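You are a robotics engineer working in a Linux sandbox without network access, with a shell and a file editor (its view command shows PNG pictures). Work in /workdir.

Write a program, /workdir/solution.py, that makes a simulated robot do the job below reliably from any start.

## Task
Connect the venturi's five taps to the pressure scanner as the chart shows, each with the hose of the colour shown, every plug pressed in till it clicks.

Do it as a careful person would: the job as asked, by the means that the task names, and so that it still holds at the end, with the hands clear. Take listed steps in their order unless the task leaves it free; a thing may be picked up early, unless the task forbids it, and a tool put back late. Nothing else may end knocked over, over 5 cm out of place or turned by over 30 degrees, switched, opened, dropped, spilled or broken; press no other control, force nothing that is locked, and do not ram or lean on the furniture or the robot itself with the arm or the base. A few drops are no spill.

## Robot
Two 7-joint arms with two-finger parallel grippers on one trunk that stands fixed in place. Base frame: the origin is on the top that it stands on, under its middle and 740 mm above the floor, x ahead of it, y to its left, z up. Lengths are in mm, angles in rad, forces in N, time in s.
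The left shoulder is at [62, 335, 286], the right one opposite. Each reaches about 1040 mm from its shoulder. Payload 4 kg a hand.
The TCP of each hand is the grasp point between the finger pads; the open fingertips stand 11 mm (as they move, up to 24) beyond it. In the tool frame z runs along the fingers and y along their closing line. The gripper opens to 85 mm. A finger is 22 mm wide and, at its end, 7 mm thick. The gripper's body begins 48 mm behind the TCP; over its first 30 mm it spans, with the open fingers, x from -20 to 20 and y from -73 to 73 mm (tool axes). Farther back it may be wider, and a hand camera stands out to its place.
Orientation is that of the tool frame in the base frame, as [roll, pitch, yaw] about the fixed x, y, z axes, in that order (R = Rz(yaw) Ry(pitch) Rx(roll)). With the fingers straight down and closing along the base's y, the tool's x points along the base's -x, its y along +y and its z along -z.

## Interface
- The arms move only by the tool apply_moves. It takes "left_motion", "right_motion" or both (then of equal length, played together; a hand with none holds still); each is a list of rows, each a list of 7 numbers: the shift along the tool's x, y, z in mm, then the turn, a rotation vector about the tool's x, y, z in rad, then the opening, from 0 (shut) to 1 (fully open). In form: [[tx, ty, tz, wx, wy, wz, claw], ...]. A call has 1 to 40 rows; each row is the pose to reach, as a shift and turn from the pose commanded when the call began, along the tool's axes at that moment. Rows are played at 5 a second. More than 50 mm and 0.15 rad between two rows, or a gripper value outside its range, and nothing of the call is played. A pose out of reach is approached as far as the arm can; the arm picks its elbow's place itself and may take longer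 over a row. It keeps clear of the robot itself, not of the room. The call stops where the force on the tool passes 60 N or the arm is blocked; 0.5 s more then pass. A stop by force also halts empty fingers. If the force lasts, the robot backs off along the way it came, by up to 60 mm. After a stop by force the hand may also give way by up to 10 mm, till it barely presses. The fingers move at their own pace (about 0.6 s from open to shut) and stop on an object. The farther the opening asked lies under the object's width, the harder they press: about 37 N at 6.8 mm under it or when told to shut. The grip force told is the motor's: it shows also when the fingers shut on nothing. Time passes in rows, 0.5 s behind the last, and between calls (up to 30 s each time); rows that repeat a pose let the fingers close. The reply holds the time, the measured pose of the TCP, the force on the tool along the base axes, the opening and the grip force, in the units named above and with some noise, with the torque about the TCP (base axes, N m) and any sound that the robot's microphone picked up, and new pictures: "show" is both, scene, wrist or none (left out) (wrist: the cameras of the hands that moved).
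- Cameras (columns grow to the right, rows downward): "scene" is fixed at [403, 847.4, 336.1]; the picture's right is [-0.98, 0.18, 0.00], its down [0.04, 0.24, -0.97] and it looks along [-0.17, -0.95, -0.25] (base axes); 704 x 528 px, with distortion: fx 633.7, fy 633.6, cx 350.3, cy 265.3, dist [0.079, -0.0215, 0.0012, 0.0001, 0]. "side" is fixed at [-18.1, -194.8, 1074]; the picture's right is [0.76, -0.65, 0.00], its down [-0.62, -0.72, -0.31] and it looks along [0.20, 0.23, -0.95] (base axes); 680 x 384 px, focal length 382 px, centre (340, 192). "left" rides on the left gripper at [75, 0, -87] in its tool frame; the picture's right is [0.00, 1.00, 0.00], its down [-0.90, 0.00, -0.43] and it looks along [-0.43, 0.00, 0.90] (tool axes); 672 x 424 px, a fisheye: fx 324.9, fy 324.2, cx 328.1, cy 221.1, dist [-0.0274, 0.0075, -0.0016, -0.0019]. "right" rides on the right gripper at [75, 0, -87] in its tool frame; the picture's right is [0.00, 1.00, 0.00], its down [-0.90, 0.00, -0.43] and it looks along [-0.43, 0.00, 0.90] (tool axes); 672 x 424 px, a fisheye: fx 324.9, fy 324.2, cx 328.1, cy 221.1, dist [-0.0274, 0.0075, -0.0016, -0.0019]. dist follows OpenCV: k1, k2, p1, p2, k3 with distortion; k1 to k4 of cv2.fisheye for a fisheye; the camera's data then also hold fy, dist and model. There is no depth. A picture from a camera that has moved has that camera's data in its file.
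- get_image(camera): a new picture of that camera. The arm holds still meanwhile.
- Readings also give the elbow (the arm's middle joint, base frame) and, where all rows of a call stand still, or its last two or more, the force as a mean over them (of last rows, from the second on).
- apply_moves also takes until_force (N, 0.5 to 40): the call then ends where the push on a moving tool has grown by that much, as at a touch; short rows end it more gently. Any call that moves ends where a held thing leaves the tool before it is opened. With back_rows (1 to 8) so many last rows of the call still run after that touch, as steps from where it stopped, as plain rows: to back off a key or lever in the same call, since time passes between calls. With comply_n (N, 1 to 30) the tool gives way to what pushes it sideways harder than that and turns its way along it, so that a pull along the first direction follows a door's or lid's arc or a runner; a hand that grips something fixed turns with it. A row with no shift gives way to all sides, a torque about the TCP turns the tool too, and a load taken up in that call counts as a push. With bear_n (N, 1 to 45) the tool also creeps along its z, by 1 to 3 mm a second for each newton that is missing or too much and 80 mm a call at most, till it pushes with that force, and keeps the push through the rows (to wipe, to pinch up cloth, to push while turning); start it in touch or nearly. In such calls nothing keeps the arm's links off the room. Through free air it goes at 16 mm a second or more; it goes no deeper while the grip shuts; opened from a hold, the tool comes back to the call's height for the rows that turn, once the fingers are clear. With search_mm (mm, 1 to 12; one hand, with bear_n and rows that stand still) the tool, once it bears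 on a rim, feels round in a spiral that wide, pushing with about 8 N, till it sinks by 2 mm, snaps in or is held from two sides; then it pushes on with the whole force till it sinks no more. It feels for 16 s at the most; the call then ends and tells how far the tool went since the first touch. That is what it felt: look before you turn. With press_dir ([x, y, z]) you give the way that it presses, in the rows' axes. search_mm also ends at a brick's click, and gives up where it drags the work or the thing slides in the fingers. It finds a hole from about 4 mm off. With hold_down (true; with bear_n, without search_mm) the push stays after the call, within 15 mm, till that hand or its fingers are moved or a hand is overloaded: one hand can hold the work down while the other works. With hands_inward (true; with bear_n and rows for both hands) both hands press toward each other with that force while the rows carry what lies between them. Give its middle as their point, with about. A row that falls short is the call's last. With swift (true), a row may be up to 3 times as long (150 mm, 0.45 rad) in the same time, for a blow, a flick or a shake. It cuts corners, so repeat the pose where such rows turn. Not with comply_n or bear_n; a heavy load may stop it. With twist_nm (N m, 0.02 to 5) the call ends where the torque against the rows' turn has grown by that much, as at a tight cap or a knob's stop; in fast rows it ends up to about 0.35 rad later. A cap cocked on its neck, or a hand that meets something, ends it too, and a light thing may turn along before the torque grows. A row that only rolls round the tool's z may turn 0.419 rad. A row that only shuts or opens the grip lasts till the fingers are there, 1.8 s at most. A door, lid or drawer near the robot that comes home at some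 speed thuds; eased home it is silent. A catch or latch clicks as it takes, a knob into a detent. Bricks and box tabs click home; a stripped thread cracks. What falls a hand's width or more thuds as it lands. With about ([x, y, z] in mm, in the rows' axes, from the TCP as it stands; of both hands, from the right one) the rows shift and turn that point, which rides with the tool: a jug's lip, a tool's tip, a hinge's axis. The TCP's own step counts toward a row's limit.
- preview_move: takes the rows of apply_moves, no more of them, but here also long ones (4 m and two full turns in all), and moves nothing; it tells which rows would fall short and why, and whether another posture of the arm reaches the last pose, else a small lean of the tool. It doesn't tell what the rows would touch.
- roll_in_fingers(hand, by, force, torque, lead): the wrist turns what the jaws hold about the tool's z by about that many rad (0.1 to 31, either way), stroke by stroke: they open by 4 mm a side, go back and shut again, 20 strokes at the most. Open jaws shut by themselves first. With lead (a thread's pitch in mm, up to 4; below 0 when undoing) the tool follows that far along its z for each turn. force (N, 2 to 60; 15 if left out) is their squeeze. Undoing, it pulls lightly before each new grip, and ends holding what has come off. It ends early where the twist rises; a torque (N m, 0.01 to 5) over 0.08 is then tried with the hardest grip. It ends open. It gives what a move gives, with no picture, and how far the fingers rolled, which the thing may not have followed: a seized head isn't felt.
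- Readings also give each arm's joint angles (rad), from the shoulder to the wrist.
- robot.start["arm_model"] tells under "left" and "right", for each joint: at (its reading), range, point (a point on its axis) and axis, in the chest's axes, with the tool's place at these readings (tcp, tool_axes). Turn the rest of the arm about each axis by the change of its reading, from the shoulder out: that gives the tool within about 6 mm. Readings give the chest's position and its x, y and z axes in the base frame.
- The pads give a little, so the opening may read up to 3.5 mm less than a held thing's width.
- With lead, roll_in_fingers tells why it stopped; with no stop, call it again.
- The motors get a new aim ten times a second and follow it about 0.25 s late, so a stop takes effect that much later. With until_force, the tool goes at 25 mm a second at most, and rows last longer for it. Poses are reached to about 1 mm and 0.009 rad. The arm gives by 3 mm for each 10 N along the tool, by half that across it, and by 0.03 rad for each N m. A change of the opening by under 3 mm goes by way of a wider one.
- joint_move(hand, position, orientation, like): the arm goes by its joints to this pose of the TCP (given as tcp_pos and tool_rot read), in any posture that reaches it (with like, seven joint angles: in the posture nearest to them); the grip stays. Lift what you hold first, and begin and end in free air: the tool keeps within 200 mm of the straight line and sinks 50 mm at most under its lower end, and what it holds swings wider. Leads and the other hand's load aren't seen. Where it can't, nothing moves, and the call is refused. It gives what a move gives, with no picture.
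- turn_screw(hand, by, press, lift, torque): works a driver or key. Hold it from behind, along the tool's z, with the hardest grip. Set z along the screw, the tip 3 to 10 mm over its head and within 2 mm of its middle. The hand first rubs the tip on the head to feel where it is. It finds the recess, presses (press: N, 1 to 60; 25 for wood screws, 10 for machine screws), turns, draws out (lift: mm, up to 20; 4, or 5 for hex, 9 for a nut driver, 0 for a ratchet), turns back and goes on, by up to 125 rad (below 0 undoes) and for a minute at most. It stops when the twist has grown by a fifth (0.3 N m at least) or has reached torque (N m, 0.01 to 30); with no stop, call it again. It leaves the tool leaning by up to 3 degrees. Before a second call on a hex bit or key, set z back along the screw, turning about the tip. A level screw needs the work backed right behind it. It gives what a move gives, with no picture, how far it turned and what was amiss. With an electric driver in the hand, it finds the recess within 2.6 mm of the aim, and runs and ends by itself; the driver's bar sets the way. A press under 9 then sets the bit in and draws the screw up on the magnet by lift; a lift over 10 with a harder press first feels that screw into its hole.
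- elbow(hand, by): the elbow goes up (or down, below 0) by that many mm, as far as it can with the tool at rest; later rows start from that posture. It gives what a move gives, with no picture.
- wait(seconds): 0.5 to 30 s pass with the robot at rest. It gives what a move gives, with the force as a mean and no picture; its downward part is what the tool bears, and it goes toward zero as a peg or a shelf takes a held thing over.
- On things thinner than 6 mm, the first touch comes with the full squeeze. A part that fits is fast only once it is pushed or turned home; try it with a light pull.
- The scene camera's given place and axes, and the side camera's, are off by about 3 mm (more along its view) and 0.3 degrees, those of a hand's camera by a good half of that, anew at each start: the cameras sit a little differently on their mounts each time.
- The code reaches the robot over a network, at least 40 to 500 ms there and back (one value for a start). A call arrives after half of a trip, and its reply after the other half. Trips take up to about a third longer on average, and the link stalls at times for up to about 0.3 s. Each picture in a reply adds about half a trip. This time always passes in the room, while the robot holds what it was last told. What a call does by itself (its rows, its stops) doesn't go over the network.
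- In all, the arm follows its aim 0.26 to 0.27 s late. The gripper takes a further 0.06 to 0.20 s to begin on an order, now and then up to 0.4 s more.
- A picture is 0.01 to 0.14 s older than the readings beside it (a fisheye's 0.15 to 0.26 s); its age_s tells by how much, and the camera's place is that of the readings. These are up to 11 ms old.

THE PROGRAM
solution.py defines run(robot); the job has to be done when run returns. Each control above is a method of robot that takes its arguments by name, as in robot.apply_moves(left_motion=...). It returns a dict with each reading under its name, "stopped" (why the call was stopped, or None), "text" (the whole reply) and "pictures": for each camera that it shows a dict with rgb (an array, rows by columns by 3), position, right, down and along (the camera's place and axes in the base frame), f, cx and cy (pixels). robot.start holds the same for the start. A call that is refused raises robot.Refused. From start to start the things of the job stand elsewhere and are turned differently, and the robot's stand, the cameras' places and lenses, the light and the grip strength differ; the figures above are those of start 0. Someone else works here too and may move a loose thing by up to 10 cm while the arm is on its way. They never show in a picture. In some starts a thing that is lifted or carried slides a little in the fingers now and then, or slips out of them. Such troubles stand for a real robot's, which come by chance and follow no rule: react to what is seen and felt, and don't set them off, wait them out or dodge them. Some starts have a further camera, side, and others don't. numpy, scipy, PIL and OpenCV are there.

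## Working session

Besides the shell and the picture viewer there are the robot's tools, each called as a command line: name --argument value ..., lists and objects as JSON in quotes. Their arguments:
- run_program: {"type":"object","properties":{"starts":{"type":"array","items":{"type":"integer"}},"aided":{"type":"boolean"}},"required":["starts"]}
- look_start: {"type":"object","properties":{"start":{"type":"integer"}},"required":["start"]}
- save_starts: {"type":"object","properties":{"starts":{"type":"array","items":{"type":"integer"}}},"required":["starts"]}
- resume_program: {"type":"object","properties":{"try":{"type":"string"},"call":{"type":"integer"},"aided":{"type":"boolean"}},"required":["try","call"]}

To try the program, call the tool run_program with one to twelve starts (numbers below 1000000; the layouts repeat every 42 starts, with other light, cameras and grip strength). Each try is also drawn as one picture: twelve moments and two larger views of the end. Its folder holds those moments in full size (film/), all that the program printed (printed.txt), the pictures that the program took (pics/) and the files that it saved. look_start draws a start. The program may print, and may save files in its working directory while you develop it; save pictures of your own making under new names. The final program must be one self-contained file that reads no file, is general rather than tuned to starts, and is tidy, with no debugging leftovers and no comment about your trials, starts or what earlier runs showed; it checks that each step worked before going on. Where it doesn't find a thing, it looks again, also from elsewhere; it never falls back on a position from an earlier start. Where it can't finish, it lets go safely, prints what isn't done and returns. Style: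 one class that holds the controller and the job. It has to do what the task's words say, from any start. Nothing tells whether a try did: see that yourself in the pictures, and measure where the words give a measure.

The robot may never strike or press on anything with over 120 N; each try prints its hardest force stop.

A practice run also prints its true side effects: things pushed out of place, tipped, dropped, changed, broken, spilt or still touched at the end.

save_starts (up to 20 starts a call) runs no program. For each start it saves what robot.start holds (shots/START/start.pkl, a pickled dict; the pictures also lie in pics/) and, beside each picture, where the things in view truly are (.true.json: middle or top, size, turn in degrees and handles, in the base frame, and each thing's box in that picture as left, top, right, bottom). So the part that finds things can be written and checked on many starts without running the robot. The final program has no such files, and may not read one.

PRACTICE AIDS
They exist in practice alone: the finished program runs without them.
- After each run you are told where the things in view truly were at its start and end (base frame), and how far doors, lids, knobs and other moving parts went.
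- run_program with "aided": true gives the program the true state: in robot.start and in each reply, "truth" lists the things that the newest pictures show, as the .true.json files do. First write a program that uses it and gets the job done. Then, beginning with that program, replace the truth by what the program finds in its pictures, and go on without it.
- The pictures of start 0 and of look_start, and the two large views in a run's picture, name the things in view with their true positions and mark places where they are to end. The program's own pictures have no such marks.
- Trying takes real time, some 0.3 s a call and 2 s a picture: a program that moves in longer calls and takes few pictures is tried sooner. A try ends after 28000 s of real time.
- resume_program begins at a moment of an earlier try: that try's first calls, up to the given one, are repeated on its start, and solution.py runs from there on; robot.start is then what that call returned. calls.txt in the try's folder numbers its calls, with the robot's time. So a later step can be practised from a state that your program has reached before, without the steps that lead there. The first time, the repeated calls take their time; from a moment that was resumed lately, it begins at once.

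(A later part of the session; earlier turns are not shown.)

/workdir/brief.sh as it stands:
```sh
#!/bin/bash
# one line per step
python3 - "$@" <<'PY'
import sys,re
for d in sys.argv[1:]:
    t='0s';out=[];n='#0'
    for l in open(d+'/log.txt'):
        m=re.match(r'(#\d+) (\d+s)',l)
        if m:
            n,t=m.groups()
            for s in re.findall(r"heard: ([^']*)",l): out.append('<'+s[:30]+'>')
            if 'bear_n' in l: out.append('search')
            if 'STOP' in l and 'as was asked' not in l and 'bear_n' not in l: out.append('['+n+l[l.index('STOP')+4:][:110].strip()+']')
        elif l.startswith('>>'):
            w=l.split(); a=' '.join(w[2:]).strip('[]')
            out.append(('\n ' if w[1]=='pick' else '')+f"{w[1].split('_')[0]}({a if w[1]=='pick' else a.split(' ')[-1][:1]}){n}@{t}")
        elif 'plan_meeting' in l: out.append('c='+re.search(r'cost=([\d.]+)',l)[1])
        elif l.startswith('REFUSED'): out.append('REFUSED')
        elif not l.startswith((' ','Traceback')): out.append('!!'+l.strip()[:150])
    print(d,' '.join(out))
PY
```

```bash
cd /workdir && cat src/e_grip.py src/f_see.py
```

```text
# ---------------------------------------------------------------- plugs and grips
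# A plug is a Record with the centre of its coloured body and its axis, which points to its tip.
# A grip is the same, in the tool's frame.

BODY_HALF, BODY_RADIUS, TUBE_RADIUS = 13.0, 8.0, 3.5
PICK_SLANT, AIR_SLANT, SAG = 42, 36, 4  # degrees between the fingers and the plug
GOOD_SLANTS, AWKWARD_SLANTS = (AIR_SLANT, PICK_SLANT, 47), (66, 90, -90, -114)
CARRY_HEIGHT = 180.0


def into_tool(plug, pose):
    return Record(centre=(plug.centre - pose[0]) @ pose[1], axis=plug.axis @ pose[1])


def out_of_tool(grip, pose):
    return Record(centre=pose[0] + pose[1] @ grip.centre, axis=pose[1] @ grip.axis)


def is_lying(plug):
    return abs(plug.axis[2]) < 0.7


def seated_plug(socket):
    """A plug that stands in a socket, with what a hand needs to know to take it."""
    return Record(centre=socket + BODY_HALF * UP, axis=-UP, index=0, opening=32.0, cost=0.0)


def planned_grip(slant, lying):
    """The grip with the fingers at this angle to the plug, on the body's rear; a lying plug is held at their corner."""
    s, c = np.sin(np.radians(slant)), np.cos(np.radians(slant))
    axis, under = np.array([s, 0, c]), np.sign(s) * np.array([-c, 0, s])
    corners = np.array([[11.0, 0, 24], [-11.0, 0, 24]])
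    along = (corners @ axis).max() + 6 - BODY_HALF if abs(slant) < 55 else (corners @ axis).mean()
    depth = (corners @ under).max() + 1 - BODY_RADIUS if lying else (corners @ under).min() + 2
    return Record(centre=along * axis + depth * under, axis=axis)


def sagged(grip):
    """The grip once the hose has turned the plug a little in the fingers."""
    return Record(centre=grip.centre, axis=turn([0, np.radians(SAG), 0]) @ grip.axis)


def grip_is_good(grip):
    """Whether a plug that is held like this can be pressed home without the fingers landing first."""
    proud = grip.centre @ grip.axis + BODY_HALF - np.array([11, 0, 24]) @ grip.axis
    line = grip.centre + np.outer(np.arange(-12.5, 13), grip.axis)
    held = ((np.abs(line[:, 0]) < 11) & (line[:, 2] < 24)).sum()
    slant = np.degrees(np.arctan2(grip.axis[0], grip.axis[2]))
    return 24 < slant < 55 and proud > 1.5 and held > 5


def by_tube(grip):
    """Whether the fingers are on the tube, some way from the plug."""
    return abs(grip.centre[0]) > 25


def holding_pose(centre, axis, lean, grip):
    """The tool pose that holds a plug there with this grip, the wrist leaning out of the plug's axis toward lean."""
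    axes = frame(axis, lean) @ frame(grip.axis, -UP).T
    return centre - axes @ grip.centre, axes


def snag_cost(leans, socket, other):
    """The cost of leaning so far toward the hose's other socket that the hose can catch behind a knuckle."""
    return 40 * shortfall(angle(heading(leans), other - socket), 200 - 0.68 * length(other - socket))


def plug_spheres(plug):
    return np.array([[*plug.centre + s * plug.axis, r] for s, r in ((21, 4), (7, 9), (0, 9), (-7, 9), (-18, 4))])


def arch_spheres(tap, port):
    """Spheres along the arch that a connected hose makes."""
    t = np.linspace(0, np.pi, 15)[:, None]
    rise = 0.35 * np.sqrt(max(220 ** 2 - length(port - tap) ** 2, 0))
    return np.c_[(tap + port + (tap - port) * np.cos(t)) / 2 + (36 + rise * np.sin(t)) * UP, np.full(15, 4.0)]


def likely_hanging(grip):
    """About how the free plug hangs, in the frame of an upright tool with this grip."""
    beyond = length(grip.centre[:2]) * by_tube(grip)
    centre = np.array([(0.3 * beyond - 95) * np.sign(grip.axis[0]), 0, 195 - 35 * grip.axis[2] - 0.9 * beyond])
    return Record(centre=centre, axis=UP)


def tilt_cost(axis, yaw):
    """The cost of coming from this side for a hanging plug whose tip points toward the hand or across the fingers."""
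    return (np.maximum(dot(axis, heading(yaw)) - 0.05, 0) / 0.1) ** 2 + (dot(axis, heading(yaw + 90)) / 0.35) ** 2


def hanging_spheres(place, axes, grip):
    """Spheres round the hose that hangs from hands at these poses."""
    behind = unit(apply(axes, -grip.axis) * [1, 1, 0])[..., None, :]
    centres = place[..., None, :] + behind * [[60], [90], [95]] - UP * [[20], [100], [180]]
    return np.concatenate([centres, np.full(centres.shape[:-1] + (1,), 50.0)], -1)


def catching_pose(plug, yaw):
    """The grip and the pose of a hand that takes a hanging plug from this side; it ignores a slight tilt."""
    out, side = heading(yaw), heading(yaw + 90)
    grip = planned_grip(AIR_SLANT + np.clip(87 - angle(plug.axis, out), 0, 10), False)
    return grip, holding_pose(plug.centre, plug.axis - side * np.clip(plug.axis @ side, -0.25, 0.25), out, grip)


def standoff(pose, distance):
    """Where a hand waits before it takes a hanging plug."""
    place, axes = pose
    return place + distance * (unit(axes[..., 0] * [1, 1, 0]) + 0.3 * UP), axes


# ---------------------------------------------------------------- finding plugs in pictures

# Half of a plug's outline. Columns: along the axis, aside, toward the camera (if the rear face shows, if the front
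# face shows), rounding, outward aside, outward along, and whether the inside is brass.
HALF_OUTLINE = np.array(
    [(s, 7.75, 0.5, 0.5, 0, 1, 0, 0) for s in (-8, -3, 2, 6, 8, 9.5, 11)]
    + [(11.8, 4.3, 4.9, -4.9, 1.2, 0.1, 1, 0), (11.8, 5.7, 3.2, -3.2, 1.2, 0.25, 0.97, 0),
       (11.8, 6.5, 1.2, -1.2, 1.2, 0.75, 0.65, 0), (-10.8, 4.6, -2.7, 2.7, 2.2, 0.3, -0.95, 0),
       (-10.8, 4.9, -1, 1, 2.2, 0.8, -0.6, 0)]
    + [(13, a, 6.7, 2.6, 0, 0, 1 - 2 * brass, brass) for a in (0.6, 1.8) for brass in (0, 1)]
    + [(-13, a, 3.4, 5.9, 0, 0, 2 * brass - 1, brass) for a in (0.8, 2.2) for brass in (0, 1)]
    + [(s, 2.95, 0, 0, 0, 1, 0, 1) for s in (17.5, 19, 20.5, 22)]
    + [(22.9, 0.5, 0, 0, 2.4, 0.1, 1, 1), (22.8, 0.6, 0, 0, 2.4, 0.45, 0.9, 1), (22.6, 0.6, 0, 0, 2.4, 0.8, 0.6, 1),
       (-16.5, 3.6, 0, 0, 0, 1, 0, 1)])
OUTLINE = np.vstack([HALF_OUTLINE, HALF_OUTLINE * [1, -1, 1, 1, 1, -1, 1, 1]])
BRASS = (0.75, 0.56, 0.18)
BENCH_GLOW = np.float32([1.025, 1.0, 0.95])  # the tint that the bench throws on what is held above it
WHITE_BLOOM = 0.65  # pixels


def ramp(value, low, high):
    return np.clip((value - low) / (high - low), 0, 1).astype(np.float32)


def likeness_to(rgb, hue):
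    """How much each pixel has this hue, from 0 to 1."""
    if np.ptp(hue) == 0:
        return ramp(saturation(rgb), 0.22, 0.1) * ramp(rgb[..., 1], 25, 60)
    chroma = (rgb - rgb.mean(-1, keepdims=True)) / (rgb.max(-1, keepdims=True) + 10)
    wanted = (hue - np.mean(hue)) / max(hue)
    return ramp((chroma @ unit(wanted) - 1.5 * length(across(chroma, unit(wanted)))) / length(wanted), 0.2, 0.65)


def tinted(view, colour, from_above=False):
    """The view with layers: red, green, blue, the likeness to the hose's colour and the likeness to brass.

    From above, white counts only where it is brighter than its surroundings. A white body seems larger by its bloom.
    """
    light = BENCH_GLOW if colour == "white" and not from_above else 1
    layers = np.dstack([view.rgb, likeness_to(view.rgb / light, HUES[colour]), likeness_to(view.rgb, BRASS)])
    if colour == "white" and from_above:
        blue = view.rgb[..., 2].clip(0, 255)
        layers[..., 3] *= ramp(blue / (cv2.medianBlur(blue.astype(np.uint8), 121) + 1.0), 1.06, 1.2)
    return Record(**vars(view), layers=layers, bloom=WHITE_BLOOM * (colour == "white") * (1 - OUTLINE[:, 7]))


def outline(view, centres, axes):
    """Pixels on the outlines of plugs, and the steps in the picture that lead 1 mm outward from them."""
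    centre, axis = centres[:, None], axes[:, None]
    sight = unit(view.place - centre)
    side = unit(np.cross(axis, sight))
    along, aside, from_rear, from_front, rounding, out_aside, out_along = OUTLINE.T[:7, :, None]
    toward = np.where(dot(sight, axis)[..., None] < 0, from_rear, from_front)
    outward = out_aside * side + out_along * unit(across(axis, sight))
    points = centre + along * axis + aside * side + toward * np.cross(side, axis) + rounding * outward
    pixels = project(view, points)
    return pixels, project(view, points + outward) - pixels


def edge_evidence(view, pixels, steps):
    """How much each outline pixel looks like the edge of the plug's body or of its brass, judged a step each way."""
    inner, outer = sample(view.layers, pixels - steps), sample(view.layers, pixels + steps)
    inside, outside = (np.where(OUTLINE[:, 7], x[..., 4], x[..., 3]) for x in (inner, outer))
    change = inner[..., :3] - outer[..., :3]
    contrast = (length(change) + 2 * np.ptp(change, axis=-1)) / (length(inner[..., :3] + outer[..., :3]) + 60)
    return inside * (1 - 0.5 * outside) * contrast / (contrast + 0.08)


def hose_behind(view, centre, axis):
    """1 if the hose leaves a plug at its rear and not at its tip, -1 if it is the other way round."""
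    aside = np.outer(np.arange(-6, 7), unit(np.cross(axis, view.place - centre)))
    rear, tip = (sample(view.layers, project(view, centre + s * axis + aside))[:, 3].max() for s in (-31, 31))
    return rear - tip


def refine_plug(view, plug, prior):
    """Moves a plug till its outline lies on the edges in the picture.

    The prior is a plug with basis (two directions across its axis, then the axis, as rows) and spread (in mm along
    these three, then in rad toward the first two).
    """
    def posed(x):
        tilts = turn(np.cross(prior.axis, x[:, 3:] @ prior.basis[:2]))
        return prior.centre + x[:, :3] @ prior.basis, apply(tilts, prior.axis)

    tilt = unit(across(plug.axis, prior.axis)) * np.radians(angle(plug.axis, prior.axis))
    x = np.r_[prior.basis @ (plug.centre - prior.centre), prior.basis[:2] @ tilt]
    shares = np.linspace(-1, 1, 25)[:, None]
    for reach in (3.0, 2.2, 1.5, 1.0, 0.7, 0.7):
        pixels, steps = outline(view, *posed(x + 1e-3 * np.eye(6, 5, -1)))
        normals, scale = unit(steps[0]), length(steps[0]).mean()
        offsets = shares * max(reach * scale, 1.5)
        line = pixels[0] + offsets[..., None] * normals
        evidence = edge_evidence(view, line, normals * max(0.7 * scale, 1.5))
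        change = sample(view.rgb, line + 0.8 * normals) - sample(view.rgb, line - 0.8 * normals)
        strength = (length(change) + 2 * np.ptp(change, axis=-1)) ** 2 * ndimage.maximum_filter1d(evidence, 7, 0)
        best = (strength ** 0.3 * evidence * (1 - 0.5 * shares ** 2)).argmax(0)
        peak = strength ** 2 * (np.abs(offsets - offsets[best, 0]) < 1.5) + 1e-9
        misses = (peak * offsets).sum(0) / peak.sum(0) - view.bloom
        rows = dot(pixels[1:] - pixels[0], normals).T / 1e-3
        step = np.zeros(5)
        for _ in range(4):
            trust = 3 * evidence.max(0) ** 2 / (1 + ((misses - rows @ step) / reach) ** 2)
            step = np.linalg.solve((rows.T * trust) @ rows + np.diag(prior.spread ** -2.0),
                                   rows.T @ (trust * misses) - x / prior.spread ** 2)
        x = x + step
    centre, axis = (part[0] for part in posed(x[None]))
    return Record(centre=centre, axis=axis, score=evidence[12].mean() + 0.1 * hose_behind(view, centre, axis))


def prior_for(plug, across_first, spread):
    return Record(centre=plug.centre, axis=plug.axis, basis=frame(plug.axis, across_first).T, spread=np.array(spread))


def likely_plugs(view, centres, axes, count):
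    """Of all centres, each with all axes, the few that look most like a plug and lie apart."""
    centres = centres[sample(cv2.blur(view.layers[..., 3], (5, 5)), project(view, centres)) > 0.45]
    if not len(centres):
        return []
    centres, axes = centres.repeat(len(axes), 0), np.tile(axes, (len(centres), 1))
    line = centres[:, None] + np.array([-8, 8, -17, 19, 22])[:, None] * axes[:, None]
    spine = sample(view.layers[..., 3:], project(view, line))
    keep = np.argsort(-spine[:, :2, 0].min(1) * (0.5 + spine[:, 2:, 1].sum(1)))[:6000]
    centres, axes = centres[keep], axes[keep]
    pixels, steps = outline(view, centres, axes)
    scores = edge_evidence(view, pixels, 2 * steps).mean(1)
    found = []
    while len(found) < count and scores.max() > 0:
        k = scores.argmax()
        found.append(Record(centre=centres[k], axis=axes[k]))
        scores[(length(centres - centres[k]) < 12) & (axes @ axes[k] > 0)] = 0
    return found


def best_plug(plugs, least=0.42):
    return max((p for p in plugs if p.score > least), key=lambda p: p.score, default=None)


def lying_plugs(view, colour):
    """The hose's plugs that are seen lying on the bench."""
    view = tinted(view, colour, from_above=True)
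    grid = level_grid(np.arange(-100, 720, 2.5), np.arange(-520, 520, 2.5), BODY_RADIUS).reshape(-1, 3)
    grid = grid[(sample(view.open, project(view, grid)) == 1) & (angle(view.place - grid, UP) < 45)]
    guesses = likely_plugs(view, grid, heading(np.arange(0, 360, 12.0)), 6)
    plugs = [refine_plug(view, g, prior_for(g, UP, [0.5, 5, 5, 0.02, 0.3])) for g in guesses]
    found = []
    while len(found) < 2 and best_plug(plugs):
        found.append(best_plug(plugs))
        plugs = [p for p in plugs if length(p.centre - found[-1].centre) > 15]
    return found


def tube_pieces(view, colour, plug):
    """Pieces of the tube, 10 mm apart, traced from a plug that lies on the bench; each is given like a plug."""
    likeness = tinted(view, colour, from_above=True).layers[..., 3]
    place, way, pieces = plug.centre - 22 * plug.axis, bearing(-plug.axis), []
    for _ in range(7):
        ways = way + np.arange(-35, 36, 5.0)
        ahead = place - (BODY_RADIUS - TUBE_RADIUS) * UP + np.arange(4, 21, 2)[:, None, None] * heading(ways)
        scores = sample(likeness, project(view, ahead)).mean(0)
        if scores.max() < 0.3:
            break
        way = np.average(ways, weights=scores ** 8)
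        pieces.append(Record(centre=place + 5 * heading(way), axis=-heading(way)))
        place = place + 10 * heading(way)
    return pieces[2:]


def vacancy(view, colour, socket):
    """Above zero as far as a socket looks empty, below zero as far as a plug of this colour seems to stand in it."""
    span = np.arange(-30, 31) * 0.5
    bore = socket_likeness(view, level_grid(socket[0] + span, socket[1] + span, socket[2]), 0.5)[27:34, 27:34].max()
    body = socket + level_grid([6, 11, 16, 21], [-5.5, 0, 5.5], 0) @ frame((view.place - socket) * [1, 1, 0], UP).T
    coloured = likeness_to(sample(view.rgb, project(view, body)), HUES[colour]).mean()
    return bore - (0.16 if colour == "white" else 0.08 + 0.2 * coloured)


def plug_near(view, colour, plug):
    """A closer fit of a plug that lies about where it was seen."""
    view = tinted(view, colour, from_above=True)
    span = np.arange(-16, 17, 2.0)
    centres = level_grid(span, span, 0).reshape(-1, 3) + plug.centre
    axes = apply(turn(np.outer(np.arange(-0.4, 0.41, 0.1), UP)), plug.axis)
    return best_plug(refine_plug(view, g, prior_for(g, UP, [1, 5, 5, 0.03, 0.3]))
                     for g in likely_plugs(view, centres, axes, 1))


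def hanging_plug(view, colour, guess, reach):
    """The plug that hangs from the other hand, within reach (mm) of the guess."""
    def can_hang(centres):
        below = view.tools[OTHER[view.hand]][0] - centres
        return (length(below) < 270) & (below[..., 2] > 70)

    view, eye = tinted(view, colour), view.place
    sight, distance = frame(guess.centre - eye, UP), length(guess.centre - eye)
    span = np.arange(-reach, reach + 1, 2.5)
    depths = np.exp(np.arange(-reach, reach + 1, 0.06 * distance) / distance)
    centres = eye + (depths[:, None, None, None] * level_grid(span, span, distance)).reshape(-1, 3) @ sight.T
    axes = unit(guess.axis + np.outer([-0.3, -0.15, 0, 0.15, 0.3], sight[:, 1]))
    guesses = likely_plugs(view, np.vstack([guess.centre, centres[can_hang(centres)]]), axes, 5)
    plugs = [refine_plug(view, g, prior_for(g, sight[:, 2], [30, 10, 10, 0.2, 0.3])) for g in guesses]
    return best_plug((p for p in plugs if can_hang(p.centre)), 0.42 if colour == "white" else 0.53)


def held_plug(view, colour, guess):
    """The grip that a hand has on its plug, seen by its own camera."""
    view, pose = tinted(view, colour), view.tools[view.hand]
    expected, sideways = out_of_tool(guess, pose), pose[1][:, 1]
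    span = np.arange(-15, 16, 1.5)
    centres = expected.centre + level_grid(span, span, 0).reshape(-1, 3) @ frame(sideways, expected.axis).T
    axes = apply(turn(np.outer(np.arange(-0.4, 0.41, 0.1), sideways)), expected.axis)
    prior = prior_for(expected, sideways, [0.7, 5, 8, 0.02, 0.3])
    plug = best_plug(refine_plug(view, g, prior) for g in [expected] + likely_plugs(view, centres, axes, 1))
    return plug and Record(**vars(into_tool(plug, pose)), score=plug.score)


def clutter(view, middle):
    """Points of the bench top round the middle on which something lies."""
    span = np.arange(-100, 101)
    grid = level_grid(middle[0] + span, middle[1] + span, middle[2])
    pixels = project(view, grid)
    rgb, seen = sample(view.rgb, pixels), sample(view.open, pixels) == 1
    bench = cv2.medianBlur(np.where(seen[..., None], rgb, np.median(rgb[seen], 0)).clip(1, 255).astype(np.uint8), 61)
    relative = cv2.GaussianBlur(rgb / bench, (0, 0), 1)
    whiter = relative[..., 2] > np.maximum(1.2, 1.07 * relative[..., 0])
    return grid[seen & ((saturation(150 * relative) > 0.18) | whiter)]


def handholds(view, colour, plug):
    """Where the hose can be taken at a plug that lies on the bench: the plug itself, then pieces of the tube.

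    Each comes with the opening with which the fingers fit between it and its neighbours, and with a cost.
    """
    neighbours, found = clutter(view, plug.centre - 40 * plug.axis), []
    for index, part in enumerate([plug] + tube_pieces(view, colour, plug)):
        local = (neighbours - part.centre) @ frame(UP, part.axis)
        beside = np.abs(local[(local[:, 0] > (-14 if index else -24)) & (local[:, 0] < 14), 1])
        free = beside[beside > (9.5 if index else 12.5)].min(initial=50.0)
        cost = 25 * shortfall(free - 8, 20) + 30 * shortfall(plug.score, 0.75) + (3 + 0.5 * index if index else 0)
        found.append(Record(centre=part.centre, axis=part.axis, plug=plug, index=index, cost=cost,
                            opening=np.clip(2 * (free - 11), 25, 30 if index else 40)))
    return found
```

```bash
cd /workdir && cat src/m_ctl.py src/n_plan.py; cat build.sh; cat devtail.py
```

```text
# ---------------------------------------------------------------- the controller and the job

TRAVEL_FLOOR, HANGING_FLOOR = 160.0, 260.0
WRIST_BEND = 0.25  # a move by the joints must not end with the wrist straighter than this
LOOKOUTS = (("right", 290, -170), ("right", 400, -110), ("right", 220, -60), ("right", 330, -320),
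            ("left", 250, 130), ("left", 250, 330))
DETOURS = ((0, 0, 0), (-70, 0, 0), (70, 0, 0), (0, -70, 0))


class HoseJob:
    def __init__(self, robot):
        self.robot = robot
        self.reading = robot.start
        chest, chest_axes = np.array(robot.start["chest position"]), np.array(robot.start["chest axes"])
        self.arms = {h: arm_from_model(robot.start["arm_model"][h], chest, chest_axes) for h in HANDS}
        self.claw = {h: 1.0 for h in HANDS}
        self.mount_error = {h: np.zeros(6) for h in HANDS}
        self.held = {h: None for h in HANDS}
        self.latched = 0
        self.random = np.random.default_rng(0)
        self.boxes = [chart_box(np.array([380.0, 200.0, 0.0]), 0.0, 400)]
        self.white = {h: np.ones(3) for h in HANDS}
        self.aim = {h: self.pose(h) for h in HANDS}
        self.sockets = {}
        self.done = []
        self.misses = []
        self.setbacks = 0
        self.rig_box = self.grip_costs = self.meeting = None

    # ------------------------------------------------ readings

    def call(self, name, **arguments):
        self.reading = getattr(self.robot, name)(**arguments)
        self.listen(self.reading)
        return self.reading["stopped"]

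    def listen(self, reply):
        """Counts the plugs that are latched: one snaps as it goes in and pops as it comes out."""
        for line in reply["text"].splitlines():
            if line.startswith("heard"):
                self.latched += line.count("snap") - line.count("pop")

    def pose(self, hand):
        return (np.array(self.reading[hand + "_tcp_pos"], float),
                Rotation.from_euler("xyz", self.reading[hand + "_tool_rot"]).as_matrix())

    def joints(self, hand):
        return np.array([self.reading[hand + "_joint angles"]], float)

    def width(self, hand):
        return float(np.clip(self.reading[hand + "_grip_width"], 0, 85))

    def look(self, hand):
        """A new picture of a hand's camera, with the camera's pose corrected for its mount."""
        reply = self.robot.get_image(camera=hand)
        self.listen(reply)
        return make_view(reply["pictures"][hand], hand, self.mount_error[hand], self.white[hand],
                         {h: (*self.pose(h), self.width(h)) for h in HANDS}, self.body(OTHER[hand]))

    # ------------------------------------------------ clearance

    def body(self, hand):
        return np.vstack([arm_spheres(self.arms[hand], self.joints(hand), self.width(hand))[0],
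                          self.arms[hand].column])

    def room_gaps(self, spheres):
        """Gaps from spheres to the bench's fixtures, the mast and the bounds of the work space."""
        centres = spheres[..., :3]
        nearest = (np.array([475.0, 760.0]) - np.abs(centres[..., :2] - [175.0, 0.0])).min(-1)
        for box in self.boxes:
            nearest = np.minimum(nearest, box_distance(centres, box))
        return np.minimum(nearest - spheres[..., 3], sphere_gaps(spheres, MAST))

    def clearance(self, hand, q, width, other=None):
        """For postures q, the least gap to the room and to the robot itself (other: the other arm's spheres)."""
        arm = self.arms[hand]
        spheres = arm_spheres(arm, q, width)
        other = self.arms[OTHER[hand]].column if other is None else other
        front, upper = spheres[:, :-20:2, None], spheres[:, None, -9:]
        own = (length(front[..., :3] - upper[..., :3]) - front[..., 3] - upper[..., 3]).min((1, 2))
        robot = np.minimum(sphere_gaps(spheres[:, :-9], arm.column).min(1), sphere_gaps(spheres, other).min(1))
        return np.minimum(self.room_gaps(spheres[:, 12:]).min(1), np.minimum(own, robot) - 15)

    # ------------------------------------------------ motion

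    def play(self, paths, **options):
        """One call of rows through lists of poses. Keeps track of the commanded poses; tells why it stopped."""
        motions = {}
        for hand, path in paths.items():
            place, axes = self.aim[hand]
            motions[hand + "_motion"] = [np.r_[(p - place) @ axes, turn_vector(axes.T @ r), self.claw[hand]].tolist()
                                         for p, r in path]
        stopped = self.call("apply_moves", **motions, **options)
        for hand, path in paths.items():
            short = "out of reach" in self.reading["text"] or length(path[-1][0] - self.pose(hand)[0]) > 10
            stopped = stopped or short and "fell short"
            self.aim[hand] = self.pose(hand) if stopped or "bear_n" in options else path[-1]
        return stopped

    def glide(self, goals, step=25.0, **options):
        """Moves one hand or both in straight lines to their goal poses; tells whether they got there."""
        count = max(max(length(p - self.aim[h][0]) / step, length(turn_vector(self.aim[h][1].T @ r)) / 0.09)
                    for h, (p, r) in goals.items())
        shares = np.r_[np.linspace(0, 1, int(count) + 2)[1:], 1]
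        paths = {h: [between(self.aim[h], goals[h], s) for s in shares] for h in goals}
        return not any(self.play({h: paths[h][i:i + 40] for h in paths}, **options) for i in range(0, len(shares), 40))

    def shift(self, hand, by, **options):
        place, axes = self.aim[hand]
        return self.glide({hand: (place + by, axes)}, **options)

    def grip(self, hand, width):
        self.claw[hand] = width / 85
        self.play({hand: [self.aim[hand]] * 3})

    def route(self, hand, goals, costs, floor):
        """A clear way through joint space to one of the goal postures: its corners and that goal's index."""
        arm, other, width = self.arms[hand], self.body(OTHER[hand]), self.width(hand)
        start, arches = self.joints(hand), [arch_spheres(*self.sockets[c]) for c in self.done]
        if self.held[OTHER[hand]]:
            other = np.vstack([other, hanging_spheres(*self.pose(OTHER[hand]), self.held[OTHER[hand]]) - [0, 0, 0, 25]])

        def slack(q):
            place, axes, points, _ = forward(arm, q)
            spheres = hand_spheres(place, axes, width)
            terms = [self.clearance(hand, q, width, other) - 20, (spheres[..., 2] - spheres[..., 3]).min(1) - floor,
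                     (box_distance(spheres[..., :3], self.boxes[0]) - spheres[..., 3]).min(1) - 70,
                     points[:, 3, 2] - 380, (70 if self.held[hand] else 100) - angle(axes[:, :, 2], -UP)]
            if self.held[hand]:
                hose = hanging_spheres(place, axes, self.held[hand])
                terms += [sphere_gaps(hose, np.vstack([other, arm.column, *arches])).min(1),
                          self.room_gaps(hose).min(1)]
            return np.stack(terms, 1)

        n = 120
        places = self.random.uniform([200, -330, floor + 60], [520, 330, max(floor + 200, 480)], (n, 3))
        tools = frame(self.random.normal(0, 0.45, (n, 3)) * [1, 1, 0] - UP, heading(self.random.uniform(0, 360, n)))
        stops = postures(arm, places + [0, 0.35 * arm.shoulder[1], 0], tools, (0,))[0]
        ends = np.vstack([start, goals[np.argsort(costs)[:3]]]).repeat(20, 0)
        places, tools = forward(arm, ends)[:2]
        shifted = follow(arm, ends, places + self.random.normal([40, 0, 20], 60, places.shape), tools)[0]
        stops = np.vstack([stops, shifted, self.random.normal(ends, 0.3)]).clip(arm.low + 0.1, arm.high - 0.1)
        nodes = np.vstack([start, goals, stops[(slack(stops).min(1) > 5) & (np.abs(stops[:, 5]) > WRIST_BEND)]])
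        allowed = np.minimum(slack(nodes) - 3, 0)
        weights = length((nodes[:, None] - nodes) * [1.3, 1.3, 1, 1, 0.7, 0.7, 0.5]) + 0.4
        weights += 0.5 * (nodes[:, None, 5] * nodes[:, 5] < 0)
        checked = set()
        for _ in range(1500):
            far, before = dijkstra(weights, indices=0, return_predecessors=True)
            way = [1 + int(np.argmin(far[1:1 + len(goals)] + costs))]
            if not np.isfinite(far[way[0]]):
                break
            while way[0]:
                way.insert(0, before[way[0]])
            for a, b in set(zip(way, way[1:])) - checked:
                line = np.linspace(nodes[a], nodes[b], int(weights[a, b] / 0.06))
                if (slack(line) < np.minimum(allowed[a], allowed[b])).any():
                    weights[a, b] = weights[b, a] = np.inf
                checked.add((a, b))
            if np.isfinite(weights[way[:-1], way[1:]]).all():
                return nodes[way], way[-1] - 1
        return None, None

    def travel(self, hand, goals, costs=None, floor=TRAVEL_FLOOR):
        """Takes the arm by its joints to the best of the goal postures, above the floor."""
        costs = np.zeros(len(goals)) if costs is None else np.array(costs, float)
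        if not len(goals):
            raise RuntimeError(f"out of the {hand} arm's reach")
        for stride in (1.0, 0.7, 1.3, 0.5) * 2:
            best = np.argsort(costs + 0.3 * length(goals - self.joints(hand)))[:40]
            corners, chosen = self.route(hand, goals[best], costs[best], floor)
            if corners is None:
                continue
            steps = np.vstack([np.linspace(a, b, int(np.abs(b - a).max() / stride) + 2)[1:]
                               for a, b in zip(corners, corners[1:])])
            straight = np.append(np.abs(steps[:-1, 5]) < WRIST_BEND, False)
            steps[straight, 5] = np.copysign(WRIST_BEND, steps[straight, 5])
            if all(self.swing(hand, q) for q in steps):
                return
            costs[best[chosen]] += 3
        raise RuntimeError(f"no clear way for the {hand} arm")

    def swing(self, hand, q):
        """One move by the joints to a posture; tells whether the robot accepted it."""
        place, axes = (part[0] for part in forward(self.arms[hand], q[None])[:2])
        try:
            stopped = self.call("joint_move", hand=hand, position=place.tolist(), like=q.tolist(),
                                orientation=Rotation.from_matrix(axes).as_euler("xyz").tolist())
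        except self.robot.Refused:
            return q[5] * self.joints(hand)[0, 5] < 0 and self.bend_wrist_over(hand, q)
        self.aim[hand] = self.pose(hand) if stopped else (place, axes)
        if stopped:
            raise RuntimeError(f"the {hand} arm was stopped on its way")
        return True

    def bend_wrist_over(self, hand, q):
        """Goes by rows to a posture with the wrist bent the other way; tells whether the arm followed."""
        places, axes = forward(self.arms[hand], np.linspace(self.joints(hand)[0], q, 40))[:2]
        if self.play({hand: list(zip(places, axes))}):
            raise RuntimeError(f"the {hand} arm was stopped on its way")
        return np.abs(self.joints(hand) - q).max() < 0.5

    def view_from(self, hand, eye, target, top=None):
        """Takes a picture of the target from as near to eye as the arm can, the picture's top toward a heading."""
        n = 240
        offsets = self.random.normal(0, 1, (n, 3)) * [1, 1, 0.4] * np.linspace(0, 90, n)[:, None]
        tops = self.random.uniform(0, 360, n)
        q, owner = postures(self.arms[hand], *camera_poses(eye + offsets, target, heading(tops)), (-30, 0, 30))
        costs = length(offsets)[owner] / 25 + 4 * shortfall(joint_room(self.arms[hand], q), 0.4)
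        if top is not None:
            costs += (angle(heading(tops[owner]), heading(top)) / 25) ** 2
        spheres = arm_spheres(self.arms[hand], q, self.width(hand))
        clear = ((self.clearance(hand, q, self.width(hand), self.body(OTHER[hand])) > 25)
                 & ((spheres[..., 2] - spheres[..., 3]).min(1) > TRAVEL_FLOOR))
        self.travel(hand, q[clear], costs[clear])
        self.call("wait", seconds=0.5)
        return self.look(hand)

    def park(self, hand):
        """Takes an empty hand out of the other's way, to its own side."""
        arm = self.arms[hand]
        places = np.tile([330.0, 1.55 * arm.shoulder[1], 380.0], (12, 1))
        if length(self.pose(hand)[0] - places[0]) > 20:
            q, _ = postures(arm, places, frame(-UP, heading(np.arange(0, 360, 30.0))), (0,))
            self.travel(hand, q, 4 * shortfall(joint_room(arm, q), 0.4))

    # ------------------------------------------------ planning

    def strain(self, hand, q, width):
        """The cost of postures near a joint's end, a straight wrist or an obstacle; infinite where they won't do."""
        room, gap = joint_room(self.arms[hand], q), self.clearance(hand, q, width)
        cost = 4 * (shortfall(room, 0.45) + shortfall(gap, 25) + shortfall(np.abs(q[:, 5]), 2 * WRIST_BEND))
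        return np.where((room < 0.08) | (gap < 2), np.inf, cost)

    def rehearse(self, hand, q, goal, steps, width=20.0):
        """Follows straight moves from postures q to goal poses: the postures (n, steps, 7) and each move's cost."""
        arm = self.arms[hand]
        start = forward(arm, q)[:2]
        trail, cost = [], np.zeros(len(q))
        for share in np.linspace(0, 1, steps + 1)[1:]:
            before = q
            q = follow(arm, q, *between(start, goal, share - 0.5 / steps), rounds=1)[0]
            q, miss = follow(arm, q, *between(start, goal, share))
            smooth = (miss < 2) & (np.abs(q - before).max(1) < 0.8)
            cost = np.maximum(cost, np.where(smooth, self.strain(hand, q, width), np.inf))
            trail.append(q)
        return np.stack(trail, 1), cost

    def crowding(self, spheres, colour):
        """The cost of hands for coming near the plugs and the arch of a connected hose."""
        plugs = np.vstack([plug_spheres(seated_plug(s)) for s in self.sockets[colour]])
        return (8 * shortfall(sphere_gaps(spheres, plugs).min(-1), 10)
                + 2 * shortfall(sphere_gaps(spheres, arch_spheres(*self.sockets[colour])).min(-1), 15))

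    def seatings(self, hand, socket, other, grip):
        """The ways in which a hand can bring a plug down into a socket while its hose leads to the other."""
        leans = np.arange(0, 360, 15.0)
        place, axes = holding_pose(socket + BODY_HALF * UP, -UP, heading(leans), grip)
        q, owner = postures(self.arms[hand], place, axes, (-35, 0, 35))
        raised = place[owner] + (CARRY_HEIGHT - BODY_HALF - socket[2]) * UP, axes[owner]
        trail, cost = self.rehearse(hand, q, raised, 2)
        cost = np.maximum(cost, self.strain(hand, q, 30.0)) + snag_cost(leans[owner], socket, other)
        good = np.isfinite(cost)
        return Record(lean=leans[owner][good], raised=trail[good, -1], cost=cost[good],
                      spheres=arm_spheres(self.arms[hand], q[good], 30.0))

    def choose_order(self):
        """The order of the hoses that leaves the hands the most room beside those already connected."""
        table = {}
< truncated lines 271-281 >
...           for before in itertools.chain(*(itertools.combinations(extra, n) for n in range(5))):
                    key = colour, frozenset(before)
                    table[key] = min(table.get(key, 1e3), (base + sum(extra[c] for c in before)).min())
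        return min(itertools.permutations(COLOURS),
                   key=lambda order: sum(table.get((c, frozenset(order[:i])), 1e3) ** 2 for i, c in enumerate(order)))

    def carries(self, hand, socket, other, grip, meeting):
        """The moves from each meeting pose to a socket, rehearsed backward."""
        ways = self.seatings(hand, socket, other, grip)
        cost = ways.cost + sum(self.crowding(ways.spheres, c) for c in self.done)
        best = cheapest_of_each(ways.lean + np.sign(ways.raised[:, 5]), cost)[:12]
        way, pose = (a.ravel() for a in np.meshgrid(best, np.arange(len(meeting[0]))))
        swing = (bearing(meeting[1][pose, :, 0]) - ways.lean[way] + 180) % 360 - 180
        way, pose, swing = (a[np.abs(swing) < 110] for a in (way, pose, swing))
        trail, moving = self.rehearse(hand, ways.raised[way], (meeting[0][pose], meeting[1][pose]), 6)
        total = cost[way] + moving + (swing / 120) ** 2
        good = np.isfinite(total)
        return Record(pose=pose[good], lean=ways.lean[way][good], swing=swing[good], cost=total[good],
                      trail=np.concatenate([ways.raised[way, None], trail], 1)[good])

    def stays(self, hand, meeting):
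        """Like carries, for a hand that only comes to the meeting poses."""
        q, pose = postures(self.arms[hand], *meeting, (0,))
        cost = self.strain(hand, q, 30.0)
        good = np.isfinite(cost)
        return Record(pose=pose[good], lean=np.zeros(good.sum()), swing=np.zeros(good.sum()), cost=cost[good],
                      trail=q[good, None].repeat(7, 1))

    def plan_meeting(self, colour, holder, held, hanging):
        """Where the free hand takes the plug that hangs like this from the other, and how both go on from there."""
        taker, grip = OTHER[holder], planned_grip(AIR_SLANT, False)
        spots = np.array([[x, y, CARRY_HEIGHT] for x, y in ((240, -110), (330, -140), (400, -90), (300, -40),
                                                            (220, 20), (340, 60), (280, 170))])
        spot, yaw = (a.ravel() for a in np.meshgrid(np.arange(len(spots)), np.arange(0, 360, 24.0)))
        upright = frame(-UP, heading(yaw))
        poses = {holder: (spots[spot] - upright @ hanging.centre, upright),
                 taker: holding_pose(spots[spot], -UP, heading(yaw), grip)}
        over_rig = sum(box_distance(p * [1, 1, 0], self.rig_box) < 40 for p in (poses[holder][0], spots[spot]))
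        dislike = 0.7 * over_rig + self.random.uniform(0, min(self.setbacks, 3), len(spot))
        plans = []
        for first, second in itertools.permutations(self.sockets[colour]):
            if grip_is_good(held):
                a = self.carries(holder, first, second, sagged(held), poses[holder])
                b = self.carries(taker, second, first, sagged(grip), poses[taker])
            else:
                a, b = self.stays(holder, poses[holder]), self.stays(taker, poses[taker])
            backed = standoff((poses[taker][0][b.pose], poses[taker][1][b.pose]), 110)
            waiting, extra = self.rehearse(taker, b.trail[:, -1], backed, 2, 60.0)
            own = [a.cost + dislike[a.pose] + 0.15 * length(a.trail[:, -1] - self.joints(holder)),
                   b.cost + extra + 0.05 * length(waiting[:, -1] - self.joints(taker))]
            i, j = np.nonzero(spot[a.pose][:, None] == spot[b.pose])
            chord = (poses[taker][0][b.pose[j]] - poses[holder][0][a.pose[i]]) * [1, 1, 0]
            facing = angle(chord, heading(yaw[b.pose[j]]))
            cost = own[0][i] + own[1][j] + np.where(facing < 100, ((facing - 45) / 45) ** 2, np.inf)
            cost += tilt_cost((upright @ hanging.axis)[a.pose[i]], yaw[b.pose[j]])
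            if grip_is_good(held):
                veer = (bearing(chord) - bearing(second - first) + 180) % 360 - 180
                cost += (veer / 90) ** 2 + ((a.swing[i] + b.swing[j] - 2 * veer) / 100) ** 2
            for k in np.argsort(cost)[:500]:
                if not cost[k] < min([p.cost for p in plans], default=np.inf):
                    break
                mine = arm_spheres(self.arms[holder], a.trail[i[k], [0, 1, 2, 3, 4, 5, 6, 6]], 20.0)
                theirs = arm_spheres(self.arms[taker], np.vstack([b.trail[j[k]], waiting[j[k], -1]]), 40.0)
                gap = min(sphere_gaps(m, t).min() for m, t in zip(mine, theirs))
                if gap > 20:
                    plans.append(Record(cost=cost[k] + 10 * shortfall(gap, 70), socket={holder: first, taker: second},
                                        lean={holder: a.lean[i[k]], taker: b.lean[j[k]]}, yaw=yaw[b.pose[j[k]]],
                                        start={holder: a.trail[i[k], -1:], taker: waiting[j[k], -1:]},
                                        spot=spots[spot[b.pose[j[k]]]]))
        return min(plans, key=lambda p: p.cost, default=None)

    def rate_grips(self, colour):
        """For each hand and slant, the cost of going on from that grip; an awkward one needs a change of hands."""
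        costs = {}
        for hand, slant in itertools.product(HANDS, GOOD_SLANTS):
            grip = planned_grip(slant, True)
            meeting = self.plan_meeting(colour, hand, grip, likely_hanging(grip))
            costs[hand, slant] = (min(meeting.cost, 20) if meeting else 25) + abs(slant - PICK_SLANT) / 4
        costs.update({(h, slant): 4.5 + costs[OTHER[h], AIR_SLANT] for h in HANDS for slant in AWKWARD_SLANTS})
        return {key: cost - min(costs.values()) for key, cost in costs.items()}

    def plan_carries(self, meeting, detour):
        """The leans, near the meeting's, with which both hands can go to their sockets after a shift by the detour."""
        ways = {}
        for hand in HANDS:
            change = np.arange(-45, 46, 7.5)
            leans, socket = meeting.lean[hand] + change, meeting.socket[hand]
            place, axes = holding_pose(socket + BODY_HALF * UP, -UP, heading(leans), self.held[hand])
            raised = place + (CARRY_HEIGHT - BODY_HALF - socket[2]) * UP, axes
            aside, shifting = self.rehearse(hand, self.joints(hand), (self.aim[hand][0] + detour, self.aim[hand][1]), 2)
            over, carrying = self.rehearse(hand, aside[:, -1].repeat(len(leans), 0), raised, 6)
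            down, seating = self.rehearse(hand, over[:, -1], (place, axes), 2, 30.0)
            spheres = np.stack([arm_spheres(self.arms[hand], q, 30.0) for q in np.hstack([over, down])])
            cost = (carrying + seating + (change / 40) ** 2 + snag_cost(leans, socket, meeting.socket[OTHER[hand]])
                    + sum(self.crowding(spheres[:, -1], c) for c in self.done) + (shifting + 2 if any(detour) else 0))
            ways[hand] = [Record(lean=leans[k], cost=cost[k], spheres=spheres[k]) for k in np.argsort(cost)[:6]]
        plans = []
        for left, right in itertools.product(*ways.values()):
            gap = min(sphere_gaps(a, b).min() for a, b in zip(left.spheres, right.spheres))
            if gap > 10 and np.isfinite(left.cost + right.cost):
                plans.append(Record(cost=left.cost + right.cost + 10 * shortfall(gap, 70), detour=detour,
                                    lean={"left": left.lean, "right": right.lean}))
        return plans

    def plan_pick(self, holds):
        """The best way for either hand to take the hose by one of these handholds."""
        plans = []
        for hold, hand in itertools.product(sorted(holds, key=lambda h: h.index), HANDS):
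            if any(p.costs.min() < hold.cost for p in plans):
                continue
            lying = is_lying(hold)
            slants = (90, -90) if hold.index else GOOD_SLANTS + AWKWARD_SLANTS if lying else GOOD_SLANTS
            leans = [UP] if lying else heading(np.arange(0, 360, 30.0))
            ways = [(planned_grip(slant, lying), lean) for slant in slants for lean in leans]
            place, axes = map(np.array, zip(*(holding_pose(hold.centre, hold.axis, lean, g) for g, lean in ways)))
            q, way = postures(self.arms[hand], place, axes)
            if not len(q):
                continue
            trail, cost = self.rehearse(hand, q, (place[way] + 280 * UP, axes[way]), 4, hold.opening)
            spheres = arm_spheres(self.arms[hand], q, hold.opening)
            onward = np.repeat([self.grip_costs[hand, slant] for slant in slants], len(leans))
            cost += (self.strain(hand, q, hold.opening) + hold.cost + onward[way] + (q[:, 5] < 0)
                     + 0.1 * length(q - self.joints(hand)) + sum(self.crowding(spheres, c) for c in self.done)
                     + 20 * shortfall(self.room_gaps(spheres[:, :12]).min(1) + 3, 5)
                     + np.where((spheres[:, 12:, 2] - spheres[:, 12:, 3]).min(1) < 5, np.inf, 0))
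            for k in set(way[np.isfinite(cost)]):
                mine = (way == k) & np.isfinite(cost)
                plans.append(Record(hold=hold, hand=hand, grip=ways[k][0], lean=ways[k][1],
                                    above=trail[mine, 1], costs=cost[mine]))
        return min(plans, key=lambda p: p.costs.min(), default=None)
#!/bin/bash
# build.sh [truth|dev|final]
cd /workdir
cat src/*.py > solution.py
case "$1" in
 truth) echo "USE_TRUTH=True" >> solution.py; cat devtail.py >> solution.py;;
 dev) echo "USE_TRUTH=False" >> solution.py; cat devtail.py >> solution.py;;
esac
python3 -c "import solution" && wc -l solution.py


# ======== DEV
import pickle, sys, time, traceback
np.set_printoptions(precision=2, suppress=True, linewidth=200)
def true_plugs(truth, colour):
    hose = [t for t in truth if t['name'] == colour + ' pressure hose']
    out = []
    for t in truth:
        if t['name'] == colour + ' hose plug' and not any(length(p.raw - t['centre']) < 5 for p in out):
            c = np.array(t['centre'], float)
            if not hose: continue
            k = np.array(hose[0]['corners'], float); k = k[np.abs(length(k - c) - 26).argmin()]
            a = unit(c - k)
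            out.append(Record(centre=c - 6 * a, axis=a, raw=c, d=length(k - c), tilt=t.get('tilt'), yaw=t.get('yaw')))
    return out
def nearest_true(views, colour, centre, reach):
    ps = [p for p in true_plugs(sum((v.truth for v in views), []), colour) if length(p.centre - centre) < reach]
    return min(ps, key=lambda p: length(p.centre - centre), default=None)
def fmt(x):
    if isinstance(x, Record): return '{' + ' '.join(f'{k}={fmt(v)}' for k, v in vars(x).items() if k not in ('rgb','open','given','tools','dist','focal','truth','above','start','depth','place','axes','cache','plug') and not (k=='centre' and hasattr(x,'rgb'))) + '}'
    if isinstance(x, dict): return '{' + ' '.join(f'{k}:{fmt(v)}' for k, v in x.items()) + '}'
    if isinstance(x, (list, tuple)): return '[' + ' '.join(map(fmt, x)) + ']'
    if isinstance(x, (float, np.floating)): return f'{x:.2f}'
    return str(x).replace('\n', '')
def traced(name, f, method):
    def g(*a, **k):
        t = time.process_time()
        if method and name in ('pick', 'take_other_end', 'plug_in', 'press_in', 'withdraw', 'set_down', 'leave_plug', 'check_plugs', 'plugged_sockets', 'let_go'): print('>>', name, fmt(a[1:]))
        r = f(*a, **k)
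        if r is not None or not method: print('  =', name, fmt(a[method:])[:260], '->', fmt(r)[:500], f'({time.process_time() - t:.1f}s)')
        if not method and SAVE:
            strip = lambda x: ('view', x.n) if hasattr(x, 'rgb') else [strip(y) for y in x] if isinstance(x, list) else x
            with open('vision.pkl', 'ab') as o: pickle.dump((name, [strip(x) for x in a], r), o)
        return r
    return g
for _n in ('lying_plugs', 'plug_near', 'hanging_plug', 'held_plug', 'read_chart', 'find_rows', 'adjust_rows'):
    if _n in globals(): globals()[_n] = traced(_n, globals()[_n], 0)
for _n in ('pick', 'take_other_end', 'plug_in', 'press_in', 'withdraw', 'set_down', 'leave_plug', 'check_plugs', 'plugged_sockets', 'let_go', 'plan_pick', 'plan_meeting', 'choose_order', 'height_of'):
    if hasattr(HoseJob, _n): setattr(HoseJob, _n, traced(_n, getattr(HoseJob, _n), 1))
_rg = HoseJob.rate_grips
def rate_grips(self, colour):
    import contextlib, io
    with contextlib.redirect_stdout(io.StringIO()): r = _rg(self, colour)
    print('  = rate_grips x ->', [round(float(r[h, s]), 1) for h in HANDS for s in (36, 42, 47, 90)]); return r
HoseJob.rate_grips = rate_grips
_pc = HoseJob.plan_carries
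def plan_carries(self, m, d):
    r = _pc(self, m, d); print('  = plan_carry x ->', fmt(min(r, key=lambda p: p.cost, default=None))); return r
HoseJob.plan_carries = plan_carries
_call, _make_view = HoseJob.call, make_view
def call(self, name, **kw):
    if self.reading['clock'] - self.robot.start['clock'] > SIM_CAP or time.time() - T0 > REAL_CAP: raise SystemError('cap')
    try: r = _call(self, name, **kw)
    except self.robot.Refused as e:
        print('REFUSED', name, e, *([self.joints(kw['hand'])[0].tolist(), np.round(kw['like'], 3).tolist(), self.joints(OTHER[kw['hand']])[0].tolist(), kw['hand']] if 'like' in kw else [])); raise
    R = self.reading
    hs = [h for h in HANDS if h + '_motion' in kw or kw.get('hand') == h]
    extra = [l[:200] for l in R['text'].split('\n') if l and not l.startswith(('left_', 'right_', 'chest', 'clock', 'truth', 'left joints', 'right joints', 'stopped'))]
    self.count = getattr(self, 'count', 0) + 1
    print(f"#{self.count} {R['clock']:.0f}s", name[:5], *[f"{h[0]} {self.pose(h)[0].round(1)} F{np.round(R[h + '_force'])} w{R[h + '_grip_width']:.1f}" + (f" q{self.joints(h)[0]}" if name == 'joint_move' else '') for h in hs], {k: v for k, v in kw.items() if k in ('until_force', 'bear_n')} or '', 'STOP ' + r[:160] if r else '', extra or '')
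    if SAVE:
        with open('state.pkl', 'ab') as o: pickle.dump((self.count, {k: v for k, v in vars(self).items() if k not in ('robot', 'reading', 'arms', 'glide')}, {k: v for k, v in R.items() if k not in ('pictures', 'text')}), o)
    return r
HoseJob.call = call
T0 = time.time()
def look(self, hand):
    reply = self.robot.get_image(camera=hand)
    self.listen(reply)
    self.count = getattr(self, 'count', 0) + 1
    args = (reply["pictures"][hand], hand, self.mount_error[hand], self.white[hand], {h: (*self.pose(h), self.width(h)) for h in HANDS}, self.body(OTHER[hand]))
    v = make_view(*args); v.truth = reply.get('truth', []); v.n = self.count
    if SAVE: pickle.dump((args, v.truth), open(f'v{v.n:04d}.pkl', 'wb'))
    return v
HoseJob.look = look
SAVE = True
SIM_CAP, REAL_CAP = 1250, 3400
def run(robot):
    sys.stdout = open('log.txt', 'w', buffering=1)
    job = HoseJob(robot)
    try: job.run()
    except Exception: traceback.print_exc(file=sys.stdout)
    print('END', job.done, job.latched, job.reading['clock'], round(time.time() - T0))
```

```bash
cd /workdir && cat seg.sh br.sh && ./seg.sh runs/022_start87 48 75 260
```

```text
#!/bin/bash
# seg.sh run from to [width]
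awk -v a=$2 -v b=$3 '/^#[0-9]+ /{n=substr($1,2)+0} n>=a&&n<=b' runs/$1/log.txt | sed -E 's/STOP stopped in row [0-9]+ \([a-z]+ hand\): the force on the tool changed[^[]*/TOUCH /; s/; the commanded pose is now the measured one//; s/^  = ([a-z_]+) .* -> / = \1 /; s/  +/ /g; s/\([0-9.]+s\)$//' | cut -c1-${4:-200}
#!/bin/bash
# only the hoses with something unusual
for d in "$@"; do ./brief.sh $d | sed -E 's/press\([lr]\)#[0-9]+@[0-9]+s <snap>/P/g; s/leave\([lr]\)#[0-9]+@[0-9]+s//g; s/withdraw\(\)#[0-9]+@[0-9]+s//g; s/  +/ /g; s/Setback: //g; s/!!All five.*//' | awk 'NR==1||/!!|REFUSED|<pop|<thud|\[#|search.*search|let.*let/'; doneawk: fatal: cannot open file `runs/runs/022_start87/log.txt' for reading: No such file or directory
```

```bash
cd /workdir && ./seg.sh runs/022_start88 50 82 300
```

```text
awk: fatal: cannot open file `runs/runs/022_start88/log.txt' for reading: No such file or directory
```

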